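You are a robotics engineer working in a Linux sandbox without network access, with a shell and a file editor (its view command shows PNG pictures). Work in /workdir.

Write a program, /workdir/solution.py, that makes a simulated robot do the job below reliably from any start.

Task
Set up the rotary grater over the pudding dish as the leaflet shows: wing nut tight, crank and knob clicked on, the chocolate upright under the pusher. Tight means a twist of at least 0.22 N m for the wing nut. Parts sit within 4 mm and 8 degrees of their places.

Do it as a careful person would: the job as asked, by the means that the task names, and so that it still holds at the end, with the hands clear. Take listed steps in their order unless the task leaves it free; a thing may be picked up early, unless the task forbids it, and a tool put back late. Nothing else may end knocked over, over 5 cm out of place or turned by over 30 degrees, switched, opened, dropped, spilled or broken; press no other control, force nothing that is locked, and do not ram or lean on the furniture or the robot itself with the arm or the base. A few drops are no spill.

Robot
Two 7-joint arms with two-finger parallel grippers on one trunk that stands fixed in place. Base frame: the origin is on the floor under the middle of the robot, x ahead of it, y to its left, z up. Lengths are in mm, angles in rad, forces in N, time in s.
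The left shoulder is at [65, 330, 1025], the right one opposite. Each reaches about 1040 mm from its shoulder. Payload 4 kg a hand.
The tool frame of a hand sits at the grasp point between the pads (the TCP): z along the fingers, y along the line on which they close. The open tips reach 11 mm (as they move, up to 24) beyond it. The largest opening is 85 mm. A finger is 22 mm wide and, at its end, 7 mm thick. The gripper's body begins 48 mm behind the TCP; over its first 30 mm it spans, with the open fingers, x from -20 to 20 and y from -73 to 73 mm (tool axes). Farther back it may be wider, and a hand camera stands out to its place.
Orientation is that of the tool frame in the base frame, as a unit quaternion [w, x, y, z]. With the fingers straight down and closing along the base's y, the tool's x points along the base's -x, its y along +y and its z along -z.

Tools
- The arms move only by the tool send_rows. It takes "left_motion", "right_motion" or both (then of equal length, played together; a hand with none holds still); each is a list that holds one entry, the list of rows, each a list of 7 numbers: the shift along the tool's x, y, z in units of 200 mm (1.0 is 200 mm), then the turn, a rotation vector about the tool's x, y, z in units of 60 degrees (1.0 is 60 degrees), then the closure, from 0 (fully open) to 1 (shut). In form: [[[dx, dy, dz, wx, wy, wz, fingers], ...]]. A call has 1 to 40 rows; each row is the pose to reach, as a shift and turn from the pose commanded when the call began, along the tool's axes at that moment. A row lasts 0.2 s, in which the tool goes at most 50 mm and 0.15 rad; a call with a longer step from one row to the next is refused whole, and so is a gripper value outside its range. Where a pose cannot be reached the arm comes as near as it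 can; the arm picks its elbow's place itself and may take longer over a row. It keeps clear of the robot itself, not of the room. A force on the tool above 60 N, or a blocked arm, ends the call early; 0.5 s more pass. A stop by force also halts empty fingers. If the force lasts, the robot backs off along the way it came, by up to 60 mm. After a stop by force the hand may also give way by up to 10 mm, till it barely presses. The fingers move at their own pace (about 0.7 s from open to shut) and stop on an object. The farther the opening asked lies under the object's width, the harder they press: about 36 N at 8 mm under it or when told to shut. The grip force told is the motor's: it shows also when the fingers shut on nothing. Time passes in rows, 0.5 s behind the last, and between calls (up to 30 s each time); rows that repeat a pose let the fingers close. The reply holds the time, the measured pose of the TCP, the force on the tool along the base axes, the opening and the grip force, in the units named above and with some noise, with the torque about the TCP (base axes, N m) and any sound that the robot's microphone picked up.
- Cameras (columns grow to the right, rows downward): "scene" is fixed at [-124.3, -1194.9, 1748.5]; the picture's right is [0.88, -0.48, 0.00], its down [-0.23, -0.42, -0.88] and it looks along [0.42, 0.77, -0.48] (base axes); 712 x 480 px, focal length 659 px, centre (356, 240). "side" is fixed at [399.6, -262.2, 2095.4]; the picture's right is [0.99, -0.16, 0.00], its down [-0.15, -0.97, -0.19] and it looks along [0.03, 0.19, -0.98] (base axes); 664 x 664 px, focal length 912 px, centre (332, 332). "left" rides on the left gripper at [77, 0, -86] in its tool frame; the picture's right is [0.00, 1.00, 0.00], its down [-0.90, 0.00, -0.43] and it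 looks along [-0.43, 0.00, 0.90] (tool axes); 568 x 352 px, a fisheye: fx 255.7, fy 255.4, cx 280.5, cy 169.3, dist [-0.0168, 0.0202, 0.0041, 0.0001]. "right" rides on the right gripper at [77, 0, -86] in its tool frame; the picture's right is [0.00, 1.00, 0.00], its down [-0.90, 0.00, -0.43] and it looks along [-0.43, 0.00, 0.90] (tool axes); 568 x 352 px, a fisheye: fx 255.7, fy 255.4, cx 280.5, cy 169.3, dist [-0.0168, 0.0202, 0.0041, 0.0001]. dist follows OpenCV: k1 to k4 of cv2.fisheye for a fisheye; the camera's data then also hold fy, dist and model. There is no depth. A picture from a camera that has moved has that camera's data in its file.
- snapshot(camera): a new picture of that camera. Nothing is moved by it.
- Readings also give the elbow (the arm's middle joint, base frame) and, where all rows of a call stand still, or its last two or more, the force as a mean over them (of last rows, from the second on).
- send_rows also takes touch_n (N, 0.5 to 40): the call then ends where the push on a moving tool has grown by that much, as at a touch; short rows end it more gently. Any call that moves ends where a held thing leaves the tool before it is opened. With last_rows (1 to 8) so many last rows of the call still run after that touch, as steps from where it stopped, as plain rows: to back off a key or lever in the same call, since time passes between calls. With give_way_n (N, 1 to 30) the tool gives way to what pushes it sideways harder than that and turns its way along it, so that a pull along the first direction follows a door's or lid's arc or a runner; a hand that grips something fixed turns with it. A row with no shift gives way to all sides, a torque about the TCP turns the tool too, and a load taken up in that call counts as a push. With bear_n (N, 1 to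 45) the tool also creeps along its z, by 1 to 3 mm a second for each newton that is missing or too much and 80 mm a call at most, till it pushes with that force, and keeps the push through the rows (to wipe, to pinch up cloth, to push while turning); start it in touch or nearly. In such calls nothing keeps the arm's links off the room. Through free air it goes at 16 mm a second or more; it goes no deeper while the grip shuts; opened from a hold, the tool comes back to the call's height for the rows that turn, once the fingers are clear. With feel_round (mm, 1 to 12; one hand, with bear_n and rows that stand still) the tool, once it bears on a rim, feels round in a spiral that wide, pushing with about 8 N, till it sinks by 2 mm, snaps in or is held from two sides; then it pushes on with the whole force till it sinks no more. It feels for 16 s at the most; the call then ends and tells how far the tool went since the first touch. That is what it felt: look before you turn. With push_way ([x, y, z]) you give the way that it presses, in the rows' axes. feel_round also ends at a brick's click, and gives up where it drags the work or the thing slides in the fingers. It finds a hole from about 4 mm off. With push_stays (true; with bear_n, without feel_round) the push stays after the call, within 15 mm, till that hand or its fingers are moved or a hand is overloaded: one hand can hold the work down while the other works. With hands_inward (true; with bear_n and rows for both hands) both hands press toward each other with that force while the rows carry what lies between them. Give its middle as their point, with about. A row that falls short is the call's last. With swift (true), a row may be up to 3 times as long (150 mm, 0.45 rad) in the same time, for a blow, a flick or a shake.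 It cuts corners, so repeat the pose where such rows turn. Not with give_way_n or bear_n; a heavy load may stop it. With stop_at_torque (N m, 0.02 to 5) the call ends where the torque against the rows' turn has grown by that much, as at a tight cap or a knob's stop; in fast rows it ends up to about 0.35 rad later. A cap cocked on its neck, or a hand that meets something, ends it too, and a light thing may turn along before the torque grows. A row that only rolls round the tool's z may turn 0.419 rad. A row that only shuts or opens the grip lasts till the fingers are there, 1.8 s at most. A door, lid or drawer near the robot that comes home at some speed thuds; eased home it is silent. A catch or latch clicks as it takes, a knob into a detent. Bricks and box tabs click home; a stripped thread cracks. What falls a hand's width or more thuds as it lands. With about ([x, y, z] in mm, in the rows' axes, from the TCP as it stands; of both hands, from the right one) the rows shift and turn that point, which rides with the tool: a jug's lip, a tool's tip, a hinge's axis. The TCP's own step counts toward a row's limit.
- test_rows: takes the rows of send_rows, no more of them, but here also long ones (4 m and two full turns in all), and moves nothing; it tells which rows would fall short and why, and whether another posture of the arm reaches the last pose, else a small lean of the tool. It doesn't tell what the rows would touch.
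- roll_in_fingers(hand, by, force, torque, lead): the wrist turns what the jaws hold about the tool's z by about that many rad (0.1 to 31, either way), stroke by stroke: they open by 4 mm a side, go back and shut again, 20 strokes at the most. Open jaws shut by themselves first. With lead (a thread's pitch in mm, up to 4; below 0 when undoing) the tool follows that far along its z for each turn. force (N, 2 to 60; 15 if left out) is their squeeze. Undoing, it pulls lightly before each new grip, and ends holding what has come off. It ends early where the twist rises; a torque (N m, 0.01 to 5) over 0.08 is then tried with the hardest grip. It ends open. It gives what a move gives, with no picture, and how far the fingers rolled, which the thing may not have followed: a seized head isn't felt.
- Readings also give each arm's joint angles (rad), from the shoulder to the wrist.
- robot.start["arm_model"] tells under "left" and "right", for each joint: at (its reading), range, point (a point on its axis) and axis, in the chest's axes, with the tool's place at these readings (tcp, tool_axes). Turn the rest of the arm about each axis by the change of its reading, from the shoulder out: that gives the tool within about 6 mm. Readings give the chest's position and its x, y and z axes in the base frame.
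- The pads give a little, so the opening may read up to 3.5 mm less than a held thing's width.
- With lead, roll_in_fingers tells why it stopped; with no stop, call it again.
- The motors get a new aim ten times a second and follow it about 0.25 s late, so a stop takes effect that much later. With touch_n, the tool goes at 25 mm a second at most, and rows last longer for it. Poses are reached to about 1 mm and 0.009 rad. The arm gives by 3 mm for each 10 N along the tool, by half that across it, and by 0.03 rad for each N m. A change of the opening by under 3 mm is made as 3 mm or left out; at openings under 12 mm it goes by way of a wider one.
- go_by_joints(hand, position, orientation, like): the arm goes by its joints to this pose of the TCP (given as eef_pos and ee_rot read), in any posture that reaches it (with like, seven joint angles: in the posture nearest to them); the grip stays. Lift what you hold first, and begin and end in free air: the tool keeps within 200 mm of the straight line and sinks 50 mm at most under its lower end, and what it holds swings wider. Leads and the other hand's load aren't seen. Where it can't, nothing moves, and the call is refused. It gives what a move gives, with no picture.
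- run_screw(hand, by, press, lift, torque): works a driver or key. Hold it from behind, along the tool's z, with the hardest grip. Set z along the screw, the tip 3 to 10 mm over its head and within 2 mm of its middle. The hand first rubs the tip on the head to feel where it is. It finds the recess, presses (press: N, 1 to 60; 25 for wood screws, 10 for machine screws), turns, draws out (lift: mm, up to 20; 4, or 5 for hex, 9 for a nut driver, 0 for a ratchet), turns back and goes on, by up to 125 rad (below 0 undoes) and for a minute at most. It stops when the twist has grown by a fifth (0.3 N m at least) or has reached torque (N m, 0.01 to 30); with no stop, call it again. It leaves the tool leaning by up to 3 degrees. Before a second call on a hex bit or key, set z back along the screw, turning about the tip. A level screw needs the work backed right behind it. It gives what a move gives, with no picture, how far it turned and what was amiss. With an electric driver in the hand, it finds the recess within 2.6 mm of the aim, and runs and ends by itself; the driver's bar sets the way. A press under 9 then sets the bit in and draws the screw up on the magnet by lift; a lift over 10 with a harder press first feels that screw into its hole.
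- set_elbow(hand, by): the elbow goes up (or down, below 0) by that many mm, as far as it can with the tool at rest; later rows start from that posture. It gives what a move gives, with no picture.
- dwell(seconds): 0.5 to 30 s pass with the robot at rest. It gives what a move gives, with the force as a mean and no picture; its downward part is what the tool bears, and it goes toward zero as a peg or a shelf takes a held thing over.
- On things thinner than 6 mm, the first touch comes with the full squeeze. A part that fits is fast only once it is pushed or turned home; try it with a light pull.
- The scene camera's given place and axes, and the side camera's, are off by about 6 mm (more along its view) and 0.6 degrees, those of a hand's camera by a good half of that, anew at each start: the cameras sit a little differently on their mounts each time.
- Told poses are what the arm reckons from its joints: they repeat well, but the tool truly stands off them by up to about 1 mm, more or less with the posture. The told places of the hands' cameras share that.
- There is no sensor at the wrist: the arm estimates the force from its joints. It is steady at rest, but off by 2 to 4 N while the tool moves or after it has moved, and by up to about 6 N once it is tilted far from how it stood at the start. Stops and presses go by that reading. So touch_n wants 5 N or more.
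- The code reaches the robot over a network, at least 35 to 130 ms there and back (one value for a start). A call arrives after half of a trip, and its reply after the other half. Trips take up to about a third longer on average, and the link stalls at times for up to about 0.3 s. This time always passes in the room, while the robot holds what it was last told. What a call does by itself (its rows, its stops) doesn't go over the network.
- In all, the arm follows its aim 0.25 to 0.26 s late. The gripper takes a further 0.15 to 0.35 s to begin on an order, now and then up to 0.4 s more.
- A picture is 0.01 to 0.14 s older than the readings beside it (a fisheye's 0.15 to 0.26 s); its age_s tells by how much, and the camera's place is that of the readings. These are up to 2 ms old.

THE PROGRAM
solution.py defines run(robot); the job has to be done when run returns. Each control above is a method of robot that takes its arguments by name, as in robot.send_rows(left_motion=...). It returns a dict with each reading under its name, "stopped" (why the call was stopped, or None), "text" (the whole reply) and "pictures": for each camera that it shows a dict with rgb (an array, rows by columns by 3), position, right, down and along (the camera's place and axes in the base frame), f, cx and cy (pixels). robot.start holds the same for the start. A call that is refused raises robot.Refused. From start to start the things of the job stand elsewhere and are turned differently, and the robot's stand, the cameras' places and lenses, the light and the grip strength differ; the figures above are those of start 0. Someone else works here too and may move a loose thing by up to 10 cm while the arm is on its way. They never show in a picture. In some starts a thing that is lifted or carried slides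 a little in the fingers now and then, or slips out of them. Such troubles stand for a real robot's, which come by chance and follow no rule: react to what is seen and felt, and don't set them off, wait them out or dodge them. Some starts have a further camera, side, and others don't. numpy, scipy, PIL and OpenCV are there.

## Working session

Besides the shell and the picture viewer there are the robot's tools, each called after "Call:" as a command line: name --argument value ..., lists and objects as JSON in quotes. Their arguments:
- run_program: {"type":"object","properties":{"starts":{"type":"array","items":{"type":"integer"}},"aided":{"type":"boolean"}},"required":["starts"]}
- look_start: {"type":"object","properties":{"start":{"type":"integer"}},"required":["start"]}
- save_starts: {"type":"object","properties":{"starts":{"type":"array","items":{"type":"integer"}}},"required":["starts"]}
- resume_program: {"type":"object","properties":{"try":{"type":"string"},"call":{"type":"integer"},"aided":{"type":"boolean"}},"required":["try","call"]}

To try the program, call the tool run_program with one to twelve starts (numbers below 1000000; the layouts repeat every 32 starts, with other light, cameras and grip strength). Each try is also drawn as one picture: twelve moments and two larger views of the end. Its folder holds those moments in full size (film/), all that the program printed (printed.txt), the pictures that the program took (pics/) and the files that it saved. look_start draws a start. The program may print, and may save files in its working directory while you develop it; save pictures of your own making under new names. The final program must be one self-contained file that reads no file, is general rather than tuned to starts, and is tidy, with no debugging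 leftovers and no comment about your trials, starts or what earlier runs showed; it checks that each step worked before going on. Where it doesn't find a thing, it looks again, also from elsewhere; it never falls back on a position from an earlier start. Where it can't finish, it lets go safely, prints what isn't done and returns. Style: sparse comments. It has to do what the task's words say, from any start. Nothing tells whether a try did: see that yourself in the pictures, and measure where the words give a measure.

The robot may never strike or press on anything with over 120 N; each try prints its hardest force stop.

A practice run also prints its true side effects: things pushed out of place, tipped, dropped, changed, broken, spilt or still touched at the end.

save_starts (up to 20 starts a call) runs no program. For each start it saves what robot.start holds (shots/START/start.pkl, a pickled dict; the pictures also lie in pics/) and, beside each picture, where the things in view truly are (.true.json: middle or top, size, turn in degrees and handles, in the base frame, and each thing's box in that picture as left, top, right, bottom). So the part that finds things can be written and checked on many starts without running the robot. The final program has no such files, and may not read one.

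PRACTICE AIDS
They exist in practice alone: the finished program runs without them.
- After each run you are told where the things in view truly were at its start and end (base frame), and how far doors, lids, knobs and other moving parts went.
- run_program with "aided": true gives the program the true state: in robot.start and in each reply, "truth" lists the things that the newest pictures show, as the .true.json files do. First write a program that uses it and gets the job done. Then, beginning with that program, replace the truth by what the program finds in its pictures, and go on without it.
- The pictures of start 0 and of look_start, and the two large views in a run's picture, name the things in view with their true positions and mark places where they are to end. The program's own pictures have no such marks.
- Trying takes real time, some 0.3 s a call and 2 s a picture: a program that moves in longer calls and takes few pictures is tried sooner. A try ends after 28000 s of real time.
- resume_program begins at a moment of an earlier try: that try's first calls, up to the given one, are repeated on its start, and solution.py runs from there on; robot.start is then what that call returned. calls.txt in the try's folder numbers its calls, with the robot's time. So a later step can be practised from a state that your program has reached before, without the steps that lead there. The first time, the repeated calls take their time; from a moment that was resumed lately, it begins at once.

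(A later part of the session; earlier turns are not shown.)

```bash
cd /workdir; cat src/j_watch* src/k_handle* src/l_job*
```

```text
# ---------------------------------------------------------------- keeping track of the things

SURVEY = ((60, 100, -60), (200, 110, -45), (200, 270, 0), (190, 420, 45), (50, 420, 90), (50, 270, 30))
LARGE_FIRST = ("base", "housing", "drum", "dish", "hopper", "crank", "pusher", "chocolate", "knob", "washer", "nut")
NEAR_ALIKE = {"knob": shift(z=35) @ DOWN, "hopper": turn(EZ, 90), "pusher": turn(EZ, 90)}
LEANING = vec(15, 15, 3, 6, 6, 15)
IN_FINGERS, SLIPPED = vec(0.7, 0.3, 0.7, 0.5, 1.5, 0.5), vec(5, 0.5, 5, 1.5, 15, 1.5)


class Watch(Cell):
    def __init__(self, robot):
        super().__init__(robot)
        self.missing = set()

    def assembly(self):
        return {name: T for name, T in self.at.items() if name not in self.loose and name != "rest"}

    def put(self, name, T):
        """Note a thing's new pose; what is mounted on the base goes with it."""
        if name == "base" and name in self.at:
            change = T @ inv(self.at[name])
            self.at.update({part: change @ A for part, A in self.assembly().items()})
        self.at[name] = T
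        self.missing.discard(name)

    def calibrate(self, arm, views):
        for attempt in range(4):
            mount = camera_mount([view.pic for view in views])
            if mount is not None:
                arm.mount = mount
                for view in views:
                    view.mount = mount
                return
            views.append(self.look_at(arm, self.on_counter(120, 400 - 90 * attempt), 40 * attempt, 90, 260))
        raise Trouble(f"the {arm.side} camera doesn't show its fingers")

    def get_bearings(self):
        views = [arm.view(self.reply) for arm in self.arms]
        self.corner = find_hob(views)
        if self.corner is None:
            self.corner = find_hob([View(self.robot.snapshot(camera="scene")["pictures"]["scene"], screen=np.zeros((0, 3, 3)))])
        if self.corner is None:
            raise Trouble("the counter isn't in sight")
        self.room = kitchen(self.corner)
        for arm in self.arms:
            arm.open_to(85)
        self.park(self.right)
        views = [self.look_at(self.left, self.on_counter(x, y), yaw, 85, 290) for x, y, yaw in ((60, 400, 30), (110, 250, 0))]
        self.calibrate(self.left, views)
        self.park(self.left)
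        more = [self.look_at(self.right, self.on_counter(x, y), yaw, 85, 290) for x, y, yaw in SURVEY]
        self.calibrate(self.right, more)
        self.missing = set(LARGE_FIRST)
        self.recognise(views + more, True)
        self.find_missing()
        drum = self.at["drum"]
        self.at["rest"] = shift(*apply(drum, (0, 0, 51))[:2], COUNTER) @ turn(EZ, heading(drum[:3, 2]))

    def recognise(self, views, usual):
        scan = Scan(views, self.corner + (-60, -60), self.corner + (340, 540))
        for name in LARGE_FIRST:
            if name in self.missing:
                known = {k: T for k, T in self.at.items() if k not in self.missing}
                match = search(scan, views, name, known, usual)
                if match.share > 0.5:
                    self.put(name, match.pose)

    def find_missing(self):
        """Look for the missing things round where they were, then all over the counter."""
        arms = [arm for arm in self.arms if not arm.holds]
        spots = [(centre(name, self.at[name])[:2] - self.corner, yaw) for name in self.missing & set(self.at) for yaw in (-70, 0, 70)]
        rounds = [[(*np.clip(p + 45 * vec(0, np.sign(yaw)), 0, (260, 480)), yaw) for p, yaw in spots], SURVEY,
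                  [(x, y, -yaw) for x, y, yaw in SURVEY]]
        for k, stops in enumerate(rounds):
            if self.missing and stops:
                arm = arms[(k + (np.mean(stops, 0)[1] + self.corner[1] > 60)) % len(arms)]
                if not self.other(arm).holds:
                    self.park(self.other(arm))
                arm.open_to(85)
                self.recognise([self.look_at(arm, self.on_counter(x, y), yaw, 80, 270) for x, y, yaw in stops], False)
        if self.missing:
            raise Lost(f"can't find the {' and the '.join(sorted(self.missing))}")

    def locate(self, view, name):
        """Take a loose part's pose anew from a close picture."""
        T = self.at[name]
        match = polish([view], name, refit([view], name, T, self.at, reaches=WIDE), self.at)
        if name in NEAR_ALIKE and (name != "knob" or abs(T[2, 2]) < 0.5):
            rivals = [resting(name, match.pose @ NEAR_ALIKE[name])]
            match = max(match, *(polish([view], name, refit([view], name, A, self.at), self.at) for A in rivals), key=share)
        if match.share < 0.5:
            self.missing.add(name)
            raise Trouble(f"the {name} isn't where it was")
        self.put(name, match.pose)

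    def locate_assembly(self, view, focus):
        """Take the pose of the base and all on it anew, going most by what is near the focus."""
        parts = self.assembly()
        mesh = sum((MESH[name].at(inv(parts["base"]) @ T) for name, T in parts.items() if name != "base"), MESH["base"])
        hiding = [[view.screen] + [apply(T, MESH[name].tris) for name, T in self.at.items() if name not in parts]]
        match = fit([view], mesh, parts["base"], vec(4, 4, 0.7, 0.1, 0.1, 2), pose(focus), hiding, WIDE, 45)
        if match.share < 0.4:
            self.missing.add("base")
            raise Trouble("the base isn't where it was")
        self.put("base", match.pose)

    def locate_in_hand(self, view, arm):
        """Take the held part's pose in the fingers anew."""
        name, T = arm.holds, arm.T
        mesh, hiding = MESH[name], screens([view], name, T @ arm.held, self.at)
        pads = T @ shift(z=tip_reach(arm.opening) - 8)
        match = fit([view], mesh, T @ arm.held, IN_FINGERS, pads, hiding, FINE)
        if match.share < 0.65:
            for x, z, turned in product((0, -4, 4), (0, 4), (0, -15, 15)):
                start = pads @ nudge(vec(x, 0, z, 0, turned, 0)) @ inv(pads) @ T @ arm.held
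                slipped = fit([view], mesh, start, SLIPPED, pads, hiding, WIDE[2:])
                match = max(match, slipped._replace(share=slipped.share - 0.1), key=share)
        if match.share > 0.35:
            arm.held = inv(T) @ match.pose
            self.at[name] = match.pose
        return match.share

    def watch(self, view, near):
        """Notice if a loose thing near this point has been moved."""
        for name in self.loose - {arm.holds for arm in self.arms}:
            T = self.at[name]
            if np.linalg.norm(centre(name, T) - near) < 170:
                match = refit([view], name, T, self.at, reaches=WIDE[1:])
                if match.length > 1.5 * RADIUS[name] + 10 and match.share < 0.2:
                    self.missing.add(name)
        if self.missing:
            raise Trouble(f"the {' and the '.join(sorted(self.missing))} has been moved")


# ---------------------------------------------------------------- taking, carrying and setting down

HOVER = 55


class Handler(Watch):
    def holder(self, name):
        return next((arm for arm in self.arms if arm.holds == name), None)

    def plan(self, name, goals, at=None, also=None):
        return Planner(self, name, self.at if at is None else at, self.holder(name) if at is None else None).best(goals, also)

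    def take(self, plan):
        arm, name = plan.arm, plan.name
        self.park(self.other(arm))
        arm.open_to(plan.width + PLAY)
        self.travel(arm, plan.poses[0], plan.postures[1])
        arm.go(moved(plan.pick, HOVER * EZ))
        view, before = arm.look(), self.at[name]
        self.locate(view, name)
        self.watch(view, plan.pick[:3, 3])
        pick = min((self.at[name] @ S @ inv(before) @ plan.pick for S in spins(360 if len(SPINS[name]) > 4 else len(SPINS[name]))),
                   key=lambda T: gap(T, plan.pick)[1])
        far, turned = gap(pick, plan.pick)
        if far > 7 or turned > 12:
            raise Trouble(f"the {name} lies otherwise than thought")
        arm.go(moved(pick, 35 * EZ), touch_n=12)
        try:
            arm.go(pick, step=4, touch_n=10)
            arm.open_to(0)
            if not -4.5 < arm.opening - plan.width < 3:
                raise Trouble(f"the fingers have missed the {name}")
        except Trouble:
            self.missing.add(name)
            raise
        arm.holds, arm.held, arm.width = name, inv(arm.T) @ pick @ plan.held, arm.opening
        arm.go(moved(arm.T, 25 * EZ), step=8)

    def fetch(self, plan):
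        """Bring the part before its goal."""
        arm = plan.arm
        if not arm.holds:
            self.take(plan)
        self.park(self.other(arm))
        for T, q in zip(plan.poses, plan.postures[1:]):
            arm.hop(q, T)

    def let_go(self, arm):
        arm.holds = None
        arm.open_to(min(85, arm.opening + PLAY - 2))
        arm.go(arm.T @ shift(z=-20), step=8)
        self.withdraw(arm)

    def set_down(self, plan):
        arm, name = plan.arm, plan.name
        self.fetch(plan)
        view = arm.look()
        self.locate_in_hand(view, arm)
        low = apply(plan.goal.pose, CLOUD[name])[:, 2].min()
        T = plan.goal.pose @ inv(arm.held)
        arm.go(moved(T, 8 * EZ), step=5, touch_n=10)
        arm.move(moved(T, (COUNTER - 3 - low) * EZ), step=1.5, touch_n=6)
        self.let_go(arm)
        self.at[name] = resting(name, self.at[name])
        self.locate(arm.look(), name)

    def free_spots(self, name, at, keep_clear=()):
        """Places on the counter, well apart, where the part can stand; the roomiest first."""
        P = plane(np.arange(0, 260, 15), np.arange(30, 480, 15), 0).reshape(-1, 3) + self.on_counter(0, 0)
        taken = np.r_[cloud({k: T for k, T in at.items() if k != name}), np.reshape(keep_clear, (-1, 3))]
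        room = cKDTree(taken[:, :2]).query(P[:, :2])[0] - RADIUS[name]
        worth = np.minimum(room, 45) - 0.06 * np.linalg.norm(P - centre(name, at[name]), axis=1) - 0.15 * np.maximum(P[:, 0] - 480, 0)
        spots = []
        for k in np.argsort(-worth):
            if room[k] > 6 and all(np.linalg.norm(P[k] - spot) > 80 for spot in spots):
                spots.append(P[k])
        return spots[:4]

    def lay_anew(self, name, suits, keep_clear=()):
        """A plan that lays the part elsewhere so that it suits what comes next; `suits` gives the cost of that."""
        planner, best = Planner(self, name, self.at, self.holder(name)), None
        order = sorted(range(len(rests(name))), key=lambda k: (k > 0 or name == "knob") * centre(name, rests(name)[k])[2])
        for k in order[name == "drum":] if name != "dish" else order[:1]:
            rest = rests(name)[k]
            turns = spins(8)[:max(1, 8 // len(SPINS[name])) if abs(rest[2, 2]) > 0.99 else 8]
            for spot in self.free_spots(name, self.at, keep_clear):
                for S in turns:
                    T = pose(spot) @ S @ rest
                    plan = planner.best([Goal(T @ A, 25 * EZ, 0) for A in ALIKE[name]])
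                    if plan and (best is None or plan.cost < best.cost):
                        plan = plan._replace(cost=plan.cost + suits(self.at | {name: T}))
                        if plan.cost < (best.cost if best else np.inf):
                            best = plan
                if best and best.cost < 45:
                    return best
            if best:
                return best
        return None


# ---------------------------------------------------------------- the job

SWING = 58
TIGHT = 0.8


class Job(Handler):
    def foreseen(self, name, at):
        """The things as they will stand when it is this part's turn."""
        earlier = list(SEATS)[:list(SEATS).index(name)]
        return at | {part: seat_of(part, at, self.loose) for part in earlier if part in self.loose}

    def seat_plan(self, name, at=None):
        things = self.at if at is None else self.foreseen(name, at)
        loose, self.loose = self.loose, self.loose - set(list(SEATS)[:list(SEATS).index(name)])
        try:
            backed = (lambda plan: self.backing_pose(plan, things) is not None) if name in ("crank", "knob") else None
            return self.plan(name, seat_goals(name, things, self.loose), None if at is None else things, backed)
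        finally:
            self.loose = loose

    def seat_cost(self, name, at):
        plan = self.seat_plan(name, at)
        return plan.cost if plan else np.inf

    def backing_pose(self, plan, at):
        """Tool pose and posture in which the other hand backs the drum while the plan's hand pushes."""
        arm, other = plan.arm, self.other(plan.arm)
        points = cloud({k: T for k, T in at.items() if k not in (plan.name, "drum")})
        space = self.space(other, points, hand_balls(36), alone=True)
        C, r = arm_balls(arm.chain, np.array(plan.postures[-2:]), hand_balls(plan.width))
        space.balls = np.r_[space.balls, np.c_[C[0], r], np.c_[C[1], r]]
        best = np.inf, None
        for cost, T in sorted(backing(at["drum"]), key=lambda option: option[0]):
            before = moved(T, 10 * at["drum"][:3, 2])
            if cost < best[0] and min(hand_clearance(A, 36, points) for A in [T] + upward(before)) > 6:
                Q, effort = space.thread([space.postures(A, 14) for A in (moved(before, 60 * EZ), T)])
                if cost + effort < best[0]:
                    best = cost + effort, (T, Q[0])
        return best[1]

    def next_move(self, name):
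        """A plan that mounts the part, or else one that makes way for that."""
        direct = self.seat_plan(name)
        if direct and (direct.cost < 40 or self.holder(name) or self.moves[name] > 1):
            return direct, True
        self.moves[name] += 1
        if not self.holder(name):
            others = {k: self.at[k] for k in self.loose - {name}}
            ideal = self.seat_plan(name, {k: T for k, T in self.at.items() if k not in others})
            if ideal and ideal.cost < 40:
                for blocker in in_the_way(ideal, others):
                    plan = self.lay_anew(blocker, lambda at: self.seat_cost(blocker, at), swept(ideal))
                    if plan:
                        return plan, False
        plan = self.lay_anew(name, lambda at: self.seat_cost(name, at))
        if plan and (not direct or plan.cost < direct.cost + 15):
            return plan, False
        if direct:
            return direct, True
        raise Lost(f"there is no way to bring the {name} to its place")

    def aim(self, plan):
        """Look at the held part and its seat; the seat as the plan has the part turned in it."""
        arm, name = plan.arm, plan.name
        own_turn = inv(seat_of(name, self.at, self.loose)) @ plan.goal.pose
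        view = arm.look()
        self.locate_in_hand(view, arm)
        self.locate_assembly(view, plan.goal.pose[:3, 3] + 0.4 * plan.goal.out)
        if name == "knob":
            self.at["crank"] = self.hanging([view]).pose
        seat = seat_of(name, self.at, self.loose) @ own_turn
        far, turned = gap(seat @ inv(arm.held), plan.goal.pose @ inv(plan.held))
        if (far > 8 or turned > 10) and not any(Planner(self, name, self.at).places(arm.held, plan.width, [plan.goal._replace(pose=seat)])):
            raise Trouble(f"the {name} has shifted in the fingers")
        return seat

    def hanging(self, views):
        T = self.at["crank"]
        starts = [T @ turn(EZ, swung) for swung in (0, -4, 4)]
        hiding = screens(views, "crank", T, self.at)
        return max((fit(views, MESH["crank"], A, vec(0.4, 0.7, 0.7, 0.7, 0.7, 5), A, hiding) for A in starts), key=share)

    def insert(self, arm, seat):
        """Slide the held part along its axis into its seat."""
        name, way, T = arm.holds, -seat[:3, 2], seat @ inv(arm.held)
        arm.go(moved(T, -(SEATS[name][2] - 4) * way), step=5, rest=2, touch_n=10)

        def short():
            return (T[:3, 3] - arm.T[:3, 3]) @ way

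        arm.move(moved(T, 0 * way if name == "chocolate" else 3 * way), step=1.5, touch_n=7)
        if short() > 2 + 3 * (name in ("crank", "knob")) and arm.opening > arm.width - 5:
            arm.slide(-2 * way)
            arm.follow([arm.T] * 3, bear_n=8, feel_round=4, push_way=(way @ arm.T[:3, :3]).tolist())
        if arm.opening < arm.width - 5:
            raise Trouble(f"the {name} has slipped out of the fingers")
        if short() > 2.5 + 3 * (name in ("crank", "knob")):
            arm.go(moved(arm.T, (short() - SEATS[name][2]) * way), step=5)
            raise Trouble(f"the {name} doesn't go in")

    def back_drum(self, plan):
        other, found = self.other(plan.arm), self.backing_pose(plan, self.at)
        if found is None:
            raise Trouble("the other hand can't get behind the drum")
        (T, posture), out = found, self.at["drum"][:3, 2]
        other.open_to(36)
        self.travel(other, moved(T, 10 * out + 60 * EZ), posture)
        other.go(moved(T, 10 * out), step=8, touch_n=12)
        other.move(moved(T, -4 * out), step=1, touch_n=5)
        other.slide(0.8 * out)

    def click_on(self, arm, way):
        """Press with both hands toward each other until the part snaps on."""
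        other, name = self.other(arm), arm.holds

        def press(force):
            steps = {hand: sign * force * 0.15 * (1 + (hand.T[:3, 2] @ way) ** 2) * way for hand, sign in ((arm, 1), (other, -1))}
            self.call("send_rows", **{hand.side + "_motion": hand.rows([moved(hand.T, d)] * 3) for hand, d in steps.items()})

        pressed = 0
        while not self.snapped and pressed < 48 and -arm.force @ way < 34:
            press(4)
            pressed += 4
        press(-pressed)
        if not self.snapped:
            arm.go(moved(arm.T, -SEATS[name][2] * way), step=4, touch_n=7)
            raise Trouble(f"the {name} doesn't click on")

    def seat(self, plan):
        arm, name = plan.arm, plan.name
        self.fetch(plan)
        if name in ("crank", "knob"):
            self.back_drum(plan)
        seat, self.snapped = self.aim(plan), False
        self.insert(arm, seat)
        if name in ("crank", "knob"):
            self.click_on(arm, -seat[:3, 2])
        self.loose.discard(name)
        arm.holds, self.at[name] = None, seat
        if name == "chocolate":
            self.at[name] = seat @ shift(z=-27.3)
        self.let_go(arm)
        if name in ("crank", "knob"):
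            self.other(arm).go(moved(self.other(arm).T, 10 * self.at["drum"][:3, 2]), step=5)
            self.withdraw(self.other(arm))
        self.confirm(name, [arm.look()])

    def confirm(self, name, views):
        T = self.at[name]
        match = self.hanging(views) if name == "crank" else refit(views, name, T, self.at, vec(1.5, 1.5, 1.5, 3, 3, 3))
        return match

    def nut_postures(self):
        """The arm and lean that turn the wing nut most easily, and the posture to begin in."""
        base, points, best = self.at["base"], cloud({k: T for k, T in self.at.items() if k not in ("nut", "washer", "base")}), (np.inf,)
        for arm, tilt in product(self.arms, (45, 50, 40)):
            poses = [wrench(base, 0, tilt) @ shift(z=-45)] + [wrench(base, swing, tilt) for swing in (0, 30, SWING, 30, 0, -30, -SWING)]
            space = self.space(arm, points, hand_balls(46), alone=True)
            Q, cost = space.thread([space.postures(T, 14) for T in poses])
            free = min(hand_clearance(T, 46, points) for T in poses)
            if free > 3:
                best = min(best, (cost + 20 / free + abs(tilt - 45) / 2, arm, tilt, Q and Q[0]), key=lambda option: option[0])
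        if len(best) == 1:
            raise Lost("there is no room to turn the wing nut")
        return best[1:]

    def tighten(self):
        """Turn the wing nut stroke by stroke, taking it now by its hub, now by its wing tips."""
        arm, tilt, posture = self.nut_postures()
        self.park(self.other(arm))
        arm.open_to(46)
        self.travel(arm, wrench(self.at["base"], 0, tilt) @ shift(z=-45), posture)
        view = arm.look()
        self.locate_assembly(view, self.at["nut"][:3, 3])
        base, turned = self.at["base"], 0

        def swing():
            return heading((inv(base) @ arm.T)[:3, 2]) - 90

        def sweep(to, step, sink=0, **options):
            swings = np.linspace(swing(), to, int(abs(to - swing()) / step) + 2)[1:]
            return arm.follow([moved(wrench(base, s, tilt), -sink * EZ) for s in swings], **options)

        def twist():
            return self.call("dwell", seconds=0.5)[arm.side + "_moment"][2]

        wings = heading((inv(base) @ self.at["nut"])[:3, 0]) - 90
        arm.go(wrench(base, 0, tilt), step=5, touch_n=12)
        while turned < 9 * 360:
            wings = (wings + SWING - 18) % 180 - SWING + 18
            start = min(wings, SWING)
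            arm.check(sweep(start, 8))
            arm.open_to(0)
            if arm.opening < 12:
                raise Trouble("the wing nut isn't on its stud")
            load = 0
            while swing() > 2 - SWING and load < TIGHT:
                stopped = sweep(-SWING, 8 if turned < 4.5 * 360 else 4, 0.5, stop_at_torque=float(np.clip(TIGHT - load, 0.3, 0.7)))["stopped"]
                load = twist() if stopped or turned > 4.5 * 360 else 0
            turned += start - swing()
            wings = swing() + (11 if arm.opening < 20 else min(wings - start + 4, 85))
            arm.open_to(46)
            if load >= TIGHT and turned > 4 * 360:
                break
        else:
            raise Trouble("the wing nut doesn't get tight")
        self.at["nut"] = base @ STUD @ shift(z=14.5) @ turn(EZ, wings + 90)
        self.tight = True
        sweep(np.clip(swing(), -40, 40), 8)
        arm.go(arm.T @ shift(z=-25), step=8)
        self.withdraw(arm)

    def recover(self):
        for arm in self.arms:
            if arm.holds and arm.opening < arm.width - 5:
                self.missing.add(arm.holds)
                arm.holds = None
            if not arm.holds:
                if arm.closure > 0.99:
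                    arm.open_to(min(85, arm.opening + PLAY))
                self.withdraw(arm)

    def step(self):
        """The next thing to be done; false when nothing is left."""
        self.find_missing()
        name = next((name for name in SEATS if name in self.loose), None)
        held = next((arm.holds for arm in self.arms if arm.holds), name)
        if held != name:
            self.set_down(self.lay_anew(held, lambda at: self.seat_cost(held, at)))
        elif "nut" not in self.loose and not self.tight:
            self.tighten()
        elif name:
            plan, final = self.next_move(name)
            self.seat(plan) if final else self.set_down(plan)
        else:
            return False
        return True

    def do(self):
        self.tight, self.moves = False, dict.fromkeys(SEATS, 0)
        self.get_bearings()
        troubles = 0
        while True:
            try:
                if not self.step():
                    break
            except Trouble as trouble:
                print("trying again:", trouble)
                troubles += 1
                if troubles > 12:
                    raise Lost("too many things went wrong")
                self.recover()
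        for arm in self.arms:
            self.park(arm)


def run(robot):
    job = Job(robot)
    job.do()
```

```bash
cd /workdir; ls runs | tail -20; sed -n '1,400p' runs/030_start2/trace.txt | awk 'NR>=150 && NR<=260' | cut -c1-220
```

```text
022_start0
023_start23
024_start0
025_start0
026_start0
027_start0
028_start0
029_start0
029_start11
029_start13
029_start18
029_start2
029_start23
029_start26
029_start28
029_start29
029_start3
029_start6
029_start9
030_start2
[132 228s]   tighten
[132 228s]    nut_postures
[132 228s]    nut_postures -> right  
[133 229s]      . send r [ 488.   -16.8 1016.3] F [-2.1 -0.8 -0.8] Mz 0.01 op 46.1  
[134 233s]      . go_b r [ 380.6  -75.3 1006. ] F [-1.  -1.3  2.2] Mz -0.03 op 46.1  
[135 234s]      . go_b r [ 304.2 -110.6  999.7] F [-0.3 -1.6  0.5] Mz -0.11 op 46.1  
[136 236s]      . go_b r [ 251.9 -164.6  955.5] F [0.6 0.6 1.4] Mz -0.01 op 46.1  
[137 237s]      . go_b r [ 263.5 -168.9  936.5] F [ 0.4 -0.7  0. ] Mz 0.05 op 46.1  
[138 238s]      . go_b r [ 285.1 -134.1  921.4] F [-0.3 -0.1  0.6] Mz 0.15 op 46.1  
[139 239s]      . go_b r [304.1  61.7 909. ] F [-0.8 -0.6  0.3] Mz 0.13 op 46.1  
[140 241s]      . go_b r [ 271.1  203.3 1047.2] F [-2.  -0.3  0.2] Mz 0.04 op 46.1  
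[141 242s]      . go_b r [461.8 -11.8 991.1] F [-1.4  1.   0.5] Mz 0.1 op 46.1  
[143 244s]    locate_assembly base M(0.86,523)  moved [ 0.8 -0.1  0.4] 0.3deg err [0.9 0.2 1.6] tilt 0 yaw -90.0
[144 246s]      . send r [494.  -11.3 959.1] F [-0.8 -0.7  1.2] Mz 0.27 op 46.1 {'touch_n': 12} 
[145 246s]      . send r [494.8 -14.4 960.3] F [-1.5 -0.4 -0.7] Mz 0.14 op 46.1  
[146 249s]      . send r [495.5 -15.  960.1] F [-1.  -3.   0.5] Mz 0.18 op 16.0  
[147 254s]      . send r [500.5  -1.5 959.9] F [ 2.1 -4.3  2.8] Mz 0.04 op 16.0 {'stop_at_torque': 0.7} 
[148 257s]      . send r [500.5  -1.5 959.9] F [ 2.1  0.2 -0.3] Mz 0.05 op 46.1  
[149 260s]      . send r [500.8 -20.9 959.1] F [-1.6 -0.8  0.1] Mz -0.02 op 45.5  
[150 262s]      . send r [500.8 -22.8 958.9] F [-0.1 -3.7  0.3] Mz 0.18 op 15.1  
[151 271s]      . send r [500.7  -1.5 958.8] F [ 0.9 -4.3  1.9] Mz 0.07 op 14.8 {'stop_at_torque': 0.7} 
[152 273s]      . send r [500.7  -1.5 958.8] F [0.  0.8 1.3] Mz 0.11 op 46.1  
[153 276s]      . send r [498.6 -18.9 960.6] F [-0.7 -1.9  0.7] Mz 0.26 op 46.1  
[154 278s]      . send r [501.8 -21.2 960.3] F [ 1.  -2.9  0.5] Mz 0.09 op 34.0  
[155 285s]      . send r [501.6  -3.  959.7] F [ 1.2 -9.   3.5] Mz 0.35 op 34.0 {'stop_at_torque': 0.7} 
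[156 287s]      . send r [501.6  -3.  959.8] F [-1.1 -2.2 -0.1] Mz 0.4 op 46.4  
[157 290s]      . send r [491.7 -11.8 957.4] F [-2.  -0.2  0.3] Mz 0.14 op 46.4  
[158 293s]      . send r [493.9 -17.  958.3] F [-1.4 -7.1  1.5] Mz 0.03 op 15.7  
[159 299s]      . send r [499.    0.6 958.4] F [-2.1 -9.2 -0.2] Mz 0.01 op 15.1 {'stop_at_torque': 0.7} 
[160 302s]      . send r [498.9   0.6 958.5] F [ 0.1 -0.4  0.2] Mz 0.12 op 46.1  
[161 304s]      . send r [499.2 -18.  960.2] F [-0.3 -1.   0.4] Mz 0.18 op 46.1  
[162 306s]      . send r [502.3 -20.  960.6] F [-1.1 -1.9  1.4] Mz -0.25 op 34.0  
[163 313s]      . send r [502.   -3.9 960.5] F [ 2.9 -8.7  4. ] Mz 0.23 op 34.0 {'stop_at_torque': 0.7} 
[164 315s]      . send r [502.   -3.9 960.5] F [ 0.2 -0.5  0.3] Mz 0.22 op 46.4  
[165 316s]      . send r [490.8 -10.  957.2] F [ 0.2 -0.1 -0.4] Mz 0.24 op 46.4  
[166 319s]      . send r [493.6 -16.8 957.9] F [-0.8 -7.8  2.6] Mz -0.02 op 16.0  
[167 325s]      . send r [498.5   1.6 957.8] F [-2.6 -7.9 -0.1] Mz 0.07 op 15.1 {'stop_at_torque': 0.7} 
[168 327s]      . send r [498.5   1.5 957.8] F [-0.1  0.4 -0.1] Mz 0.16 op 46.1  
[169 330s]      . send r [499.3 -17.5 960.4] F [-1.7 -2.8  0. ] Mz 0.13 op 46.1  
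[170 332s]      . send r [502.3 -19.7 961. ] F [-0.8 -4.6  2.5] Mz -0.09 op 34.0  
[171 339s]      . send r [501.9  -3.6 960.7] F [ 1.8 -7.3  2.8] Mz 0.05 op 34.0 {'stop_at_torque': 0.7} 
[172 341s]      . send r [501.9  -3.7 960.8] F [-0.3  1.2 -1.6] Mz 0.1 op 46.4  
[173 342s]      . send r [491.5 -10.2 956.6] F [ 1.   0.7 -1.9] Mz 0.15 op 46.4  
[174 345s]      . send r [493.7 -16.2 958.3] F [-1.  -9.1  3.8] Mz 0.09 op 16.0  
[175 351s]      . send r [498.5   1.8 958.3] F [-1.5 -8.1  2.1] Mz -0.11 op 15.1 {'stop_at_torque': 0.7} 
[176 354s]      . send r [498.5   1.7 958.3] F [ 1.  -0.4  1.2] Mz 0.02 op 46.1  
[177 356s]      . send r [499.2 -18.3 958.9] F [-1.6 -1.  -1.5] Mz 0.08 op 46.1  
[178 358s]      . send r [502.4 -19.4 959.3] F [ 0.  -3.2 -0.8] Mz 0.06 op 34.0  
[179 365s]      . send r [500.8  -3.3 958.7] F [ 5.  -6.1 -0.3] Mz -0.02 op 34.0 {'stop_at_torque': 0.7} 
[180 367s]      . send r [500.8  -3.3 958.8] F [ 1.6 -0.8 -0.2] Mz -0.06 op 46.4  
[181 369s]      . send r [492.9 -11.8 959.2] F [-0.5 -0.6  2.1] Mz 0.21 op 46.4  
[182 372s]      . send r [494.8 -15.8 959.3] F [-0.3 -4.1  1.2] Mz 0.05 op 16.0  
[183 378s]      . send r [499.2  -0.9 958.9] F [-0.4 -6.3  0. ] Mz -0.23 op 15.1 {'stop_at_torque': 0.7} 
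[184 380s]      . send r [499.2  -0.9 959. ] F [ 1.3  1.5 -1.1] Mz -0.13 op 46.1  
[185 383s]      . send r [499.9 -17.9 959.9] F [-0.4 -0.5 -1. ] Mz 0.17 op 46.1  
[186 385s]      . send r [501.7 -19.4 960.3] F [ 0.9 -3.9  3.3] Mz 0.14 op 34.0  
[187 392s]      . send r [501.   -3.8 959.8] F [ 0.6 -6.7  1.7] Mz 0.15 op 34.0 {'stop_at_torque': 0.7} 
[188 394s]      . send r [501.1  -3.8 959.9] F [-0.9  1.  -0.4] Mz 0.2 op 46.4  
[189 395s]      . send r [492.3 -11.  957.4] F [ 1.6 -0.2 -0.8] Mz 0.13 op 46.4  
[190 398s]      . send r [494.7 -15.3 958.7] F [ 0.7 -5.8  1.1] Mz 0.1 op 16.0  
[191 405s]      . send r [498.5   0.1 958.2] F [-3.  -8.  -1.2] Mz -0.06 op 15.1 {'stop_at_torque': 0.7} 
[192 408s]      . send r [498.5   0.  958.2] F [ 0.3  0.  -1.4] Mz 0.05 op 46.1  
[193 411s]      . send r [500.9 -18.3 959.6] F [-2.  -1.9  0.2] Mz -0.05 op 46.1  
[194 413s]      . send r [501.8 -18.6 960.3] F [ 0.9 -1.8  1.7] Mz -0.04 op 34.0  
[195 420s]      . send r [500.7  -3.9 959.6] F [ 1.4 -6.9  2.4] Mz 0.03 op 34.0 {'stop_at_torque': 0.7} 
[196 422s]      . send r [500.7  -3.9 959.6] F [0.  0.1 0.5] Mz 0.03 op 46.4  
[197 424s]      . send r [492.8 -11.3 958.9] F [-1.2 -0.7 -0.2] Mz 0.22 op 46.4  
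[198 427s]      . send r [495.6 -14.8 958.6] F [ 0.5 -4.1 -0.4] Mz 0.08 op 16.0  
[199 433s]      . send r [498.7  -0.6 958.4] F [-1.1 -4.1 -0.6] Mz -0.12 op 15.1 {'stop_at_torque': 0.7} 
[200 436s]      . send r [498.6  -0.6 958.4] F [ 1.4  1.8 -0.6] Mz -0.11 op 46.1  
[201 439s]      . send r [499.5 -18.8 959.8] F [-0.5 -2.8 -0.4] Mz 0.21 op 46.1  
[202 441s]      . send r [500.7 -19.5 960.3] F [-1.1 -0.5  0.5] Mz 0.01 op 34.0  
[203 449s]      . send r [500.1  -3.1 959.7] F [ 0.4 -3.7  2.6] Mz 0.05 op 34.0 {'stop_at_torque': 0.7} 
[204 452s]      . send r [500.1  -3.1 959.7] F [ 0.5 -0.2 -1. ] Mz 0.09 op 46.4  
[205 454s]      . send r [495.9 -13.5 958.3] F [-0.3 -0.5 -0.2] Mz 0.26 op 46.4  
[206 457s]      . send r [496.4 -14.3 958.7] F [ 2.2 -3.5 -1.3] Mz 0.33 op 16.0  
[207 464s]      . send r [499.6  -2.1 958.7] F [-1.3 -5.9  0.3] Mz -0.12 op 15.1 {'stop_at_torque': 0.7} 
[208 467s]      . send r [499.5  -2.1 958.6] F [1.4 1.2 0.1] Mz 0.03 op 46.1  
[209 469s]      . send r [501.5 -19.1 960.2] F [-2.1 -2.1  0.3] Mz 0.08 op 46.1  
[210 472s]      . send r [500.6 -18.8 960.3] F [-3.7 -1.5  0.6] Mz 0.18 op 33.7  
[211 481s]      . send r [500.   -3.6 959.5] F [ 0.9 -5.1  2.5] Mz 0.1 op 34.0 {'stop_at_torque': 0.7} 
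[212 483s]      . send r [500.   -3.7 959.5] F [0.8 0.4 0.5] Mz 0.01 op 46.4  
[213 485s]      . send r [496.3 -11.8 958.5] F [-1.6  0.   0.1] Mz 0.18 op 46.4  
[214 488s]      . send r [497.  -14.  958.5] F [ 0.5 -2.8 -1. ] Mz 0.19 op 16.0  
[215 500s]      . send r [499.6  -3.2 958.4] F [-2.5 -7.9  0.1] Mz -0.04 op 14.8 {'stop_at_torque': 0.7} 
[217 507s]      . send r [499.6  -3.2 958.4] F [ 0.4  1.2 -0.3] Mz 0.1 op 46.1  
[218 510s]      . send r [500.5 -18.4 960.3] F [-0.7 -0.7 -0.5] Mz 0.09 op 46.1  
[219 512s]      . send r [501.1 -18.2 960.4] F [-1.  -3.1 -1.2] Mz 0.08 op 34.0  
[220 525s]      . send r [500.4  -4.5 959.9] F [ 0.6 -6.7  1.4] Mz 0.05 op 34.0 {'stop_at_torque': 0.7} 
[222 530s]      . send r [500.4  -4.5 959.9] F [ 1.1 -0.2 -0.1] Mz 0.06 op 46.4  
[223 532s]      . send r [494.1 -12.  958.4] F [-1.   0.7 -0.3] Mz -0.01 op 46.4  
[224 534s]      . send r [496.1 -14.6 959. ] F [-0.6 -3.7  1.1] Mz 0.19 op 16.0  
[225 544s]      . send r [499.6  -3.  958.6] F [-2.9 -8.5 -0.2] Mz -0.03 op 14.8 {'stop_at_torque': 0.7} 
[227 550s]      . send r [499.5  -3.  958.6] F [ 0.7  1.6 -1.1] Mz 0.08 op 46.1  
[228 552s]      . send r [500.  -16.2 959.7] F [-1.8 -0.5 -0.6] Mz 0.01 op 46.1  
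[229 555s]      . send r [501.7 -17.3 959.8] F [ 1.8 -2.4  1. ] Mz 0.11 op 34.0  
[230 568s]      . send r [500.5  -5.4 959.2] F [ 1.  -8.8  2.3] Mz 0.15 op 34.0 {'stop_at_torque': 0.7} 
[232 573s]      . send r [500.5  -5.4 959.2] F [ 0.6 -0.5  0.9] Mz 0.16 op 46.4  
[233 575s]      . send r [493.5 -10.1 959.6] F [-0.8 -0.9  0.5] Mz 0.3 op 46.4  
[234 577s]      . send r [495.7 -14.5 959.5] F [-0.1 -4.2 -0.5] Mz 0.0 op 16.0  
[235 588s]      . send r [499.8  -3.1 959.1] F [ -3.6 -10.6  -0.4] Mz 0.0 op 15.1 {'stop_at_torque': 0.7} 
[237 593s]      . send r [499.7  -3.2 959.1] F [ 0.4  0.3 -0.8] Mz 0.1 op 46.1  
[238 595s]      . send r [499.6 -15.  959. ] F [-0.4 -1.6 -1.1] Mz 0.26 op 46.1  
[239 598s]      . send r [501.9 -16.2 959.4] F [ 0.5 -2.7  1. ] Mz 0.02 op 34.0  
[240 612s]      . send r [499.9  -5.8 959.3] F [ -1.1 -10.4   0.7] Mz 0.1 op 34.0 {'stop_at_torque': 0.7} 
[242 616s]      . send r [499.8  -5.8 959.2] F [ 0.4 -0.1 -0.8] Mz 0.15 op 46.4  
[243 618s]      . send r [493.6  -9.6 959.2] F [-0.2 -0.9 -1.1] Mz 0.3 op 46.4  
[244 621s]      . send r [495.7 -14.  959.2] F [ 1.7 -7.4  0.2] Mz 0.26 op 15.7  
[245 629s]      . send r [498.3   0.6 959. ] F [-4.9 -8.6  1.2] Mz 0.64 op 15.7 {'stop_at_torque': 0.7} 
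[247 633s]      . send r [498.3   0.6 958.9] F [ 0.  -0.1  0.2] Mz 0.16 op 46.1  
[248 636s]      . send r [500.6 -18.6 959.8] F [-1.5 -0.9 -0.2] Mz 0.13 op 46.1  
```

```bash
cd /workdir; grep -n "" runs/030_start2/trace.txt | awk -F: '$1>=256 && $1<=330' | cut -d: -f2- | cut -c1-200; cat runs/030_start2/printed.txt | head -30; ls runs/030_start2 runs/029_start2; ls -la --time-style=full-iso runs/029_start*/trace.txt
```

```text
[243 618s]      . send r [493.6  -9.6 959.2] F [-0.2 -0.9 -1.1] Mz 0.3 op 46.4  
[244 621s]      . send r [495.7 -14.  959.2] F [ 1.7 -7.4  0.2] Mz 0.26 op 15.7  
[245 629s]      . send r [498.3   0.6 959. ] F [-4.9 -8.6  1.2] Mz 0.64 op 15.7 {'stop_at_torque': 0.7} 
[247 633s]      . send r [498.3   0.6 958.9] F [ 0.  -0.1  0.2] Mz 0.16 op 46.1  
[248 636s]      . send r [500.6 -18.6 959.8] F [-1.5 -0.9 -0.2] Mz 0.13 op 46.1  
[249 638s]      . send r [497.3 -16.4 959.8] F [-6.2 -2.6  0.5] Mz 0.36 op 34.0  
[250 648s]      . send r [501.   -3.  959.3] F [-9.  -4.9  1.6] Mz 0.71 op 15.7 {'stop_at_torque': 0.7} 
[252 652s]      . send r [501.   -3.  959.2] F [0.3 0.4 0.3] Mz 0.06 op 46.1  
[253 655s]      . send r [503.6 -21.8 959. ] F [-2.2 -2.2  0. ] Mz 0.09 op 46.1  
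[254 657s]      . send r [498.7 -18.8 958.6] F [-7.9 -0.7  1.2] Mz 0.38 op 34.0  
[255 668s]      . send r [503.5  -7.1 959.7] F [-6.  -7.2  2.8] Mz 0.71 op 15.7 {'stop_at_torque': 0.7} 
[257 672s]      . send r [503.4  -7.  959.5] F [ 0.  -0.1  1.1] Mz 0.23 op 46.4  
[258 675s]      . send r [502.1 -18.7 959.1] F [-1.3 -1.7 -1.6] Mz 0.06 op 46.4  
[259 677s]      . send r [501.4 -18.6 959.2] F [-2.1 -2.7  2.1] Mz 0.49 op 34.0  
[260 687s]      . send r [500.5  -3.4 959.4] F [-1.6 -5.1  2.1] Mz 0.62 op 15.7 {'stop_at_torque': 0.7} 
[262 691s]      . send r [500.5  -3.3 959.4] F [-0.9  2.2  0.2] Mz 0.03 op 46.1  
[263 693s]      . send r [501.4 -19.2 959.4] F [-1.2 -2.7  0.3] Mz 0.22 op 46.1  
[264 695s]      . send r [501.3 -19.7 959.3] F [-3.5 -1.1  0.6] Mz 0.21 op 34.0  
[265 704s]      . send r [500.   -2.4 959. ] F [-0.3 -4.4 -0.2] Mz 0.16 op 15.1 {'stop_at_torque': 0.7} 
[267 709s]      . send r [500.   -2.4 958.9] F [0.8 2.9 0. ] Mz -0.12 op 46.1  
[268 711s]      . send r [501.3 -20.8 959.8] F [-0.6 -1.2 -1. ] Mz 0.15 op 46.1  
[269 713s]      . send r [501.4 -20.7 959.7] F [-0.7 -1.4 -1.2] Mz 0.16 op 34.0  
[270 722s]      . send r [496.5   2.3 959.9] F [-5.  -0.8  3.3] Mz 0.56 op 16.4 {'stop_at_torque': 0.7} 
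[272 727s]      . send r [496.3   2.4 959.8] F [-0.7  0.  -0.4] Mz 0.13 op 45.5  
[273 729s]      . send r [505.  -25.1 959. ] F [-0.7 -1.3 -0.2] Mz 0.21 op 45.5  
[274 731s]      . send r [500.4 -21.8 959.5] F [-6.2  0.1  1. ] Mz 0.21 op 34.0  
[275 741s]      . send r [502.5  -5.4 958.3] F [-6.5 -4.7  1.8] Mz 0.36 op 15.1 {'stop_at_torque': 0.7} 
[277 746s]      . send r [502.4  -5.4 958.2] F [0.7 0.8 0.6] Mz 0.2 op 46.1  
[278 749s]      . send r [502.6 -20.6 959.7] F [-1.1  0.5  0.8] Mz 0.09 op 46.1  
[279 751s]      . send r [501.7 -20.2 959.9] F [-3.2 -1.5 -0.9] Mz 0.34 op 34.0  
[280 762s]      . send r [500.5  -2.9 958.8] F [-4.9 -5.7 -0.1] Mz 0.78 op 15.7 {'stop_at_torque': 0.7} 
[282 767s]      . send r [500.5  -2.9 958.7] F [-0.1  0.3 -0.4] Mz 0.19 op 46.1  
[283 769s]      . send r [501.  -19.5 960. ] F [-0.9 -2.3 -0.5] Mz 0.2 op 46.1  
[284 771s]      . send r [501.7 -20.2 960.4] F [-0.2 -2.  -0.1] Mz 0.22 op 34.0  
[285 783s]      . send r [496.1   2.7 959.3] F [-3.1  0.6  4.2] Mz 0.56 op 16.7 {'stop_at_torque': 0.7} 
[287 788s]      . send r [496.    2.9 959.2] F [-0.6  0.3 -0.4] Mz 0.19 op 46.1  
[287 788s]   !! tighten Trouble("the wing nut doesn't get tight")
[287 788s]  recover
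[288 789s]     . send r [487.6  21.1 982.7] F [ 0.6 -0.6  0.8] Mz 0.13 op 46.1  
[288 789s]  step
[288 789s]   tighten
[288 789s]    nut_postures
[288 790s]    nut_postures -> right  
[289 791s]      . send r [487.7  20.9 982.8] F [ 0.5 -0.6  0.9] Mz 0.13 op 46.1  
[290 793s]      . go_b r [ 488.6   62.  1001.3] F [ 0.2 -0.5 -0.6] Mz 0.24 op 46.1  
[291 794s]      . go_b r [472.9  31.7 998. ] F [-0.3  0.  -0.7] Mz 0.23 op 46.1  
[292 795s]      . go_b r [463.8  10.9 998.7] F [-0.7  1.4 -1.3] Mz 0.11 op 46.1  
[293 796s]      . go_b r [462.9 -11.5 991.1] F [ 0.3  1.4 -0.3] Mz 0.03 op 46.1  
[295 798s]    locate_assembly base M(0.78,532)  moved [-0.7 -0.6 -0.1] 0.2deg err [ 1.2 -0.4  1.6] tilt 0 yaw -91.0
[296 799s]      . send r [493.6 -11.5 959.7] F [ 0.2 -0.9 -0.4] Mz 0.35 op 46.1 {'touch_n': 12} 
[297 800s]      . send r [493.1 -14.8 960.6] F [-0.9 -0.8 -1.9] Mz 0.29 op 46.1  
[298 802s]      . send r [490.2 -14.8 960.5] F [-5.7 -0.5  0.9] Mz -0.16 op 18.0  
[299 807s]      . send r [500.8  -3.4 960.1] F [-6.2 -5.7  4.3] Mz 0.53 op 15.1 {'stop_at_torque': 0.7} 
[300 809s]      . send r [500.7  -3.4 960. ] F [0.1 2.  1. ] Mz 0.07 op 46.1  
[301 812s]      . send r [501.6 -20.7 957.6] F [-1.6 -0.6 -0.2] Mz 0.07 op 46.1  
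[302 814s]      . send r [501.6 -20.6 957.6] F [-0.3 -0.7 -0.1] Mz 0.02 op 34.0  
[303 819s]      . send r [490.2   2.4 965.9] F [-15.1  -1.5  10. ] Mz 0.25 op 8.5 {'stop_at_torque': 0.7} 
[304 822s]      . send r [490.1   2.4 965.8] F [ 1.1  0.1 -0.2] Mz 0.07 op 45.5  
[305 825s]      . send r [506.9 -24.9 952.1] F [-2.9 -1.1 -0.4] Mz 0.26 op 46.1  
[306 827s]      . send r [501.6 -22.4 952.7] F [-11.5   1.3   0.9] Mz 0.09 op 33.7  
[307 833s]      . send r [506.9  -7.4 959.2] F [-7.  -9.   2.4] Mz 0.86 op 16.0 {'stop_at_torque': 0.7} 
[308 836s]      . send r [507.1  -7.4 959.5] F [0.8 1.6 0. ] Mz 0.06 op 46.4  
[309 838s]      . send r [500.6 -19.9 958.1] F [-2.5 -1.9 -0.9] Mz 0.02 op 46.4  
[310 840s]      . send r [503.1 -21.6 958.7] F [ 1.2 -2.3 -0.2] Mz -0.08 op 34.0  
[311 846s]      . send r [491.    5.6 963.1] F [-11.8   1.7   6.6] Mz 0.55 op 7.6 {'stop_at_torque': 0.7} 
[312 848s]      . send r [491.    5.7 963.1] F [-0.7  0.3 -1.6] Mz 0.23 op 46.1  
[313 851s]      . send r [505.  -27.3 955.1] F [-1.7 -2.2 -0.8] Mz 0.25 op 46.1  
[314 853s]      . send r [500.8 -24.7 955.2] F [-6.5  1.7  1.9] Mz 0.15 op 34.0  
[315 859s]      . send r [494.7   0.6 966. ] F [-16.4   1.3  11.8] Mz 0.38 op 8.5 {'stop_at_torque': 0.7} 
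[316 862s]      . send r [494.6   0.6 966. ] F [0.4 0.  0.4] Mz 0.18 op 46.4  
[317 865s]      . send r [508.8 -26.5 952.4] F [-1.7 -2.4 -0.4] Mz 0.09 op 46.4  
[318 867s]      . send r [505.8 -24.3 952.3] F [-5.6  0.2  1.5] Mz 0.42 op 34.0  
[319 873s]      . send r [493.8   2.8 964.5] F [-18.2   2.7  10.4] Mz 0.13 op 8.5 {'stop_at_torque': 0.7} 
[320 876s]      . send r [493.8   2.8 964.5] F [-0.7 -0.4  0.1] Mz 0.18 op 46.8  
[321 879s]      . send r [509.2 -28.4 954.1] F [-0.8 -1.6 -0.8] Mz 0.22 op 46.8  
trying again: the wing nut doesn't get tight
trying again: the wing nut doesn't get tight
trying again: the base isn't where it was
trying again: the wing nut doesn't get tight
trying again: the wing nut doesn't get tight
trying again: the crank doesn't click on
trying again: the crank doesn't click on
trying again: the crank doesn't click on
trying again: the crank doesn't click on
trying again: the crank doesn't click on
trying again: the crank doesn't click on
trying again: the crank doesn't click on
trying again: the crank doesn't click on
   try: r = f(self, *a, **k)
             ~^^^^^^^^^^^^^^^
  File "solution.py", line 1710, in click_on
    raise Trouble(f"the {name} doesn't click on")
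<run_path>.Trouble: the crank doesn't click on

During handling of the above exception, another exception occurred:

Traceback (most recent call last):
  File "solution.py", line 1945, in run
    try: _run0(_Robot(robot))
         ~~~~~^^^^^^^^^^^^^^^
  File "solution.py", line 1842, in run
    job.do()
    ~~~~~~^^
  File "solution.py", line 1834, in do
    raise Lost("too many things went wrong")
runs/029_start2:
calls.txt
film
film.png
pics
printed.txt
shots.pkl
solution.py

runs/030_start2:
calls.txt
film
film.png
log.pkl
pics
printed.txt
solution.py
steps.pkl
trace.txtls: cannot access 'runs/029_start*/trace.txt': No such file or directory
```

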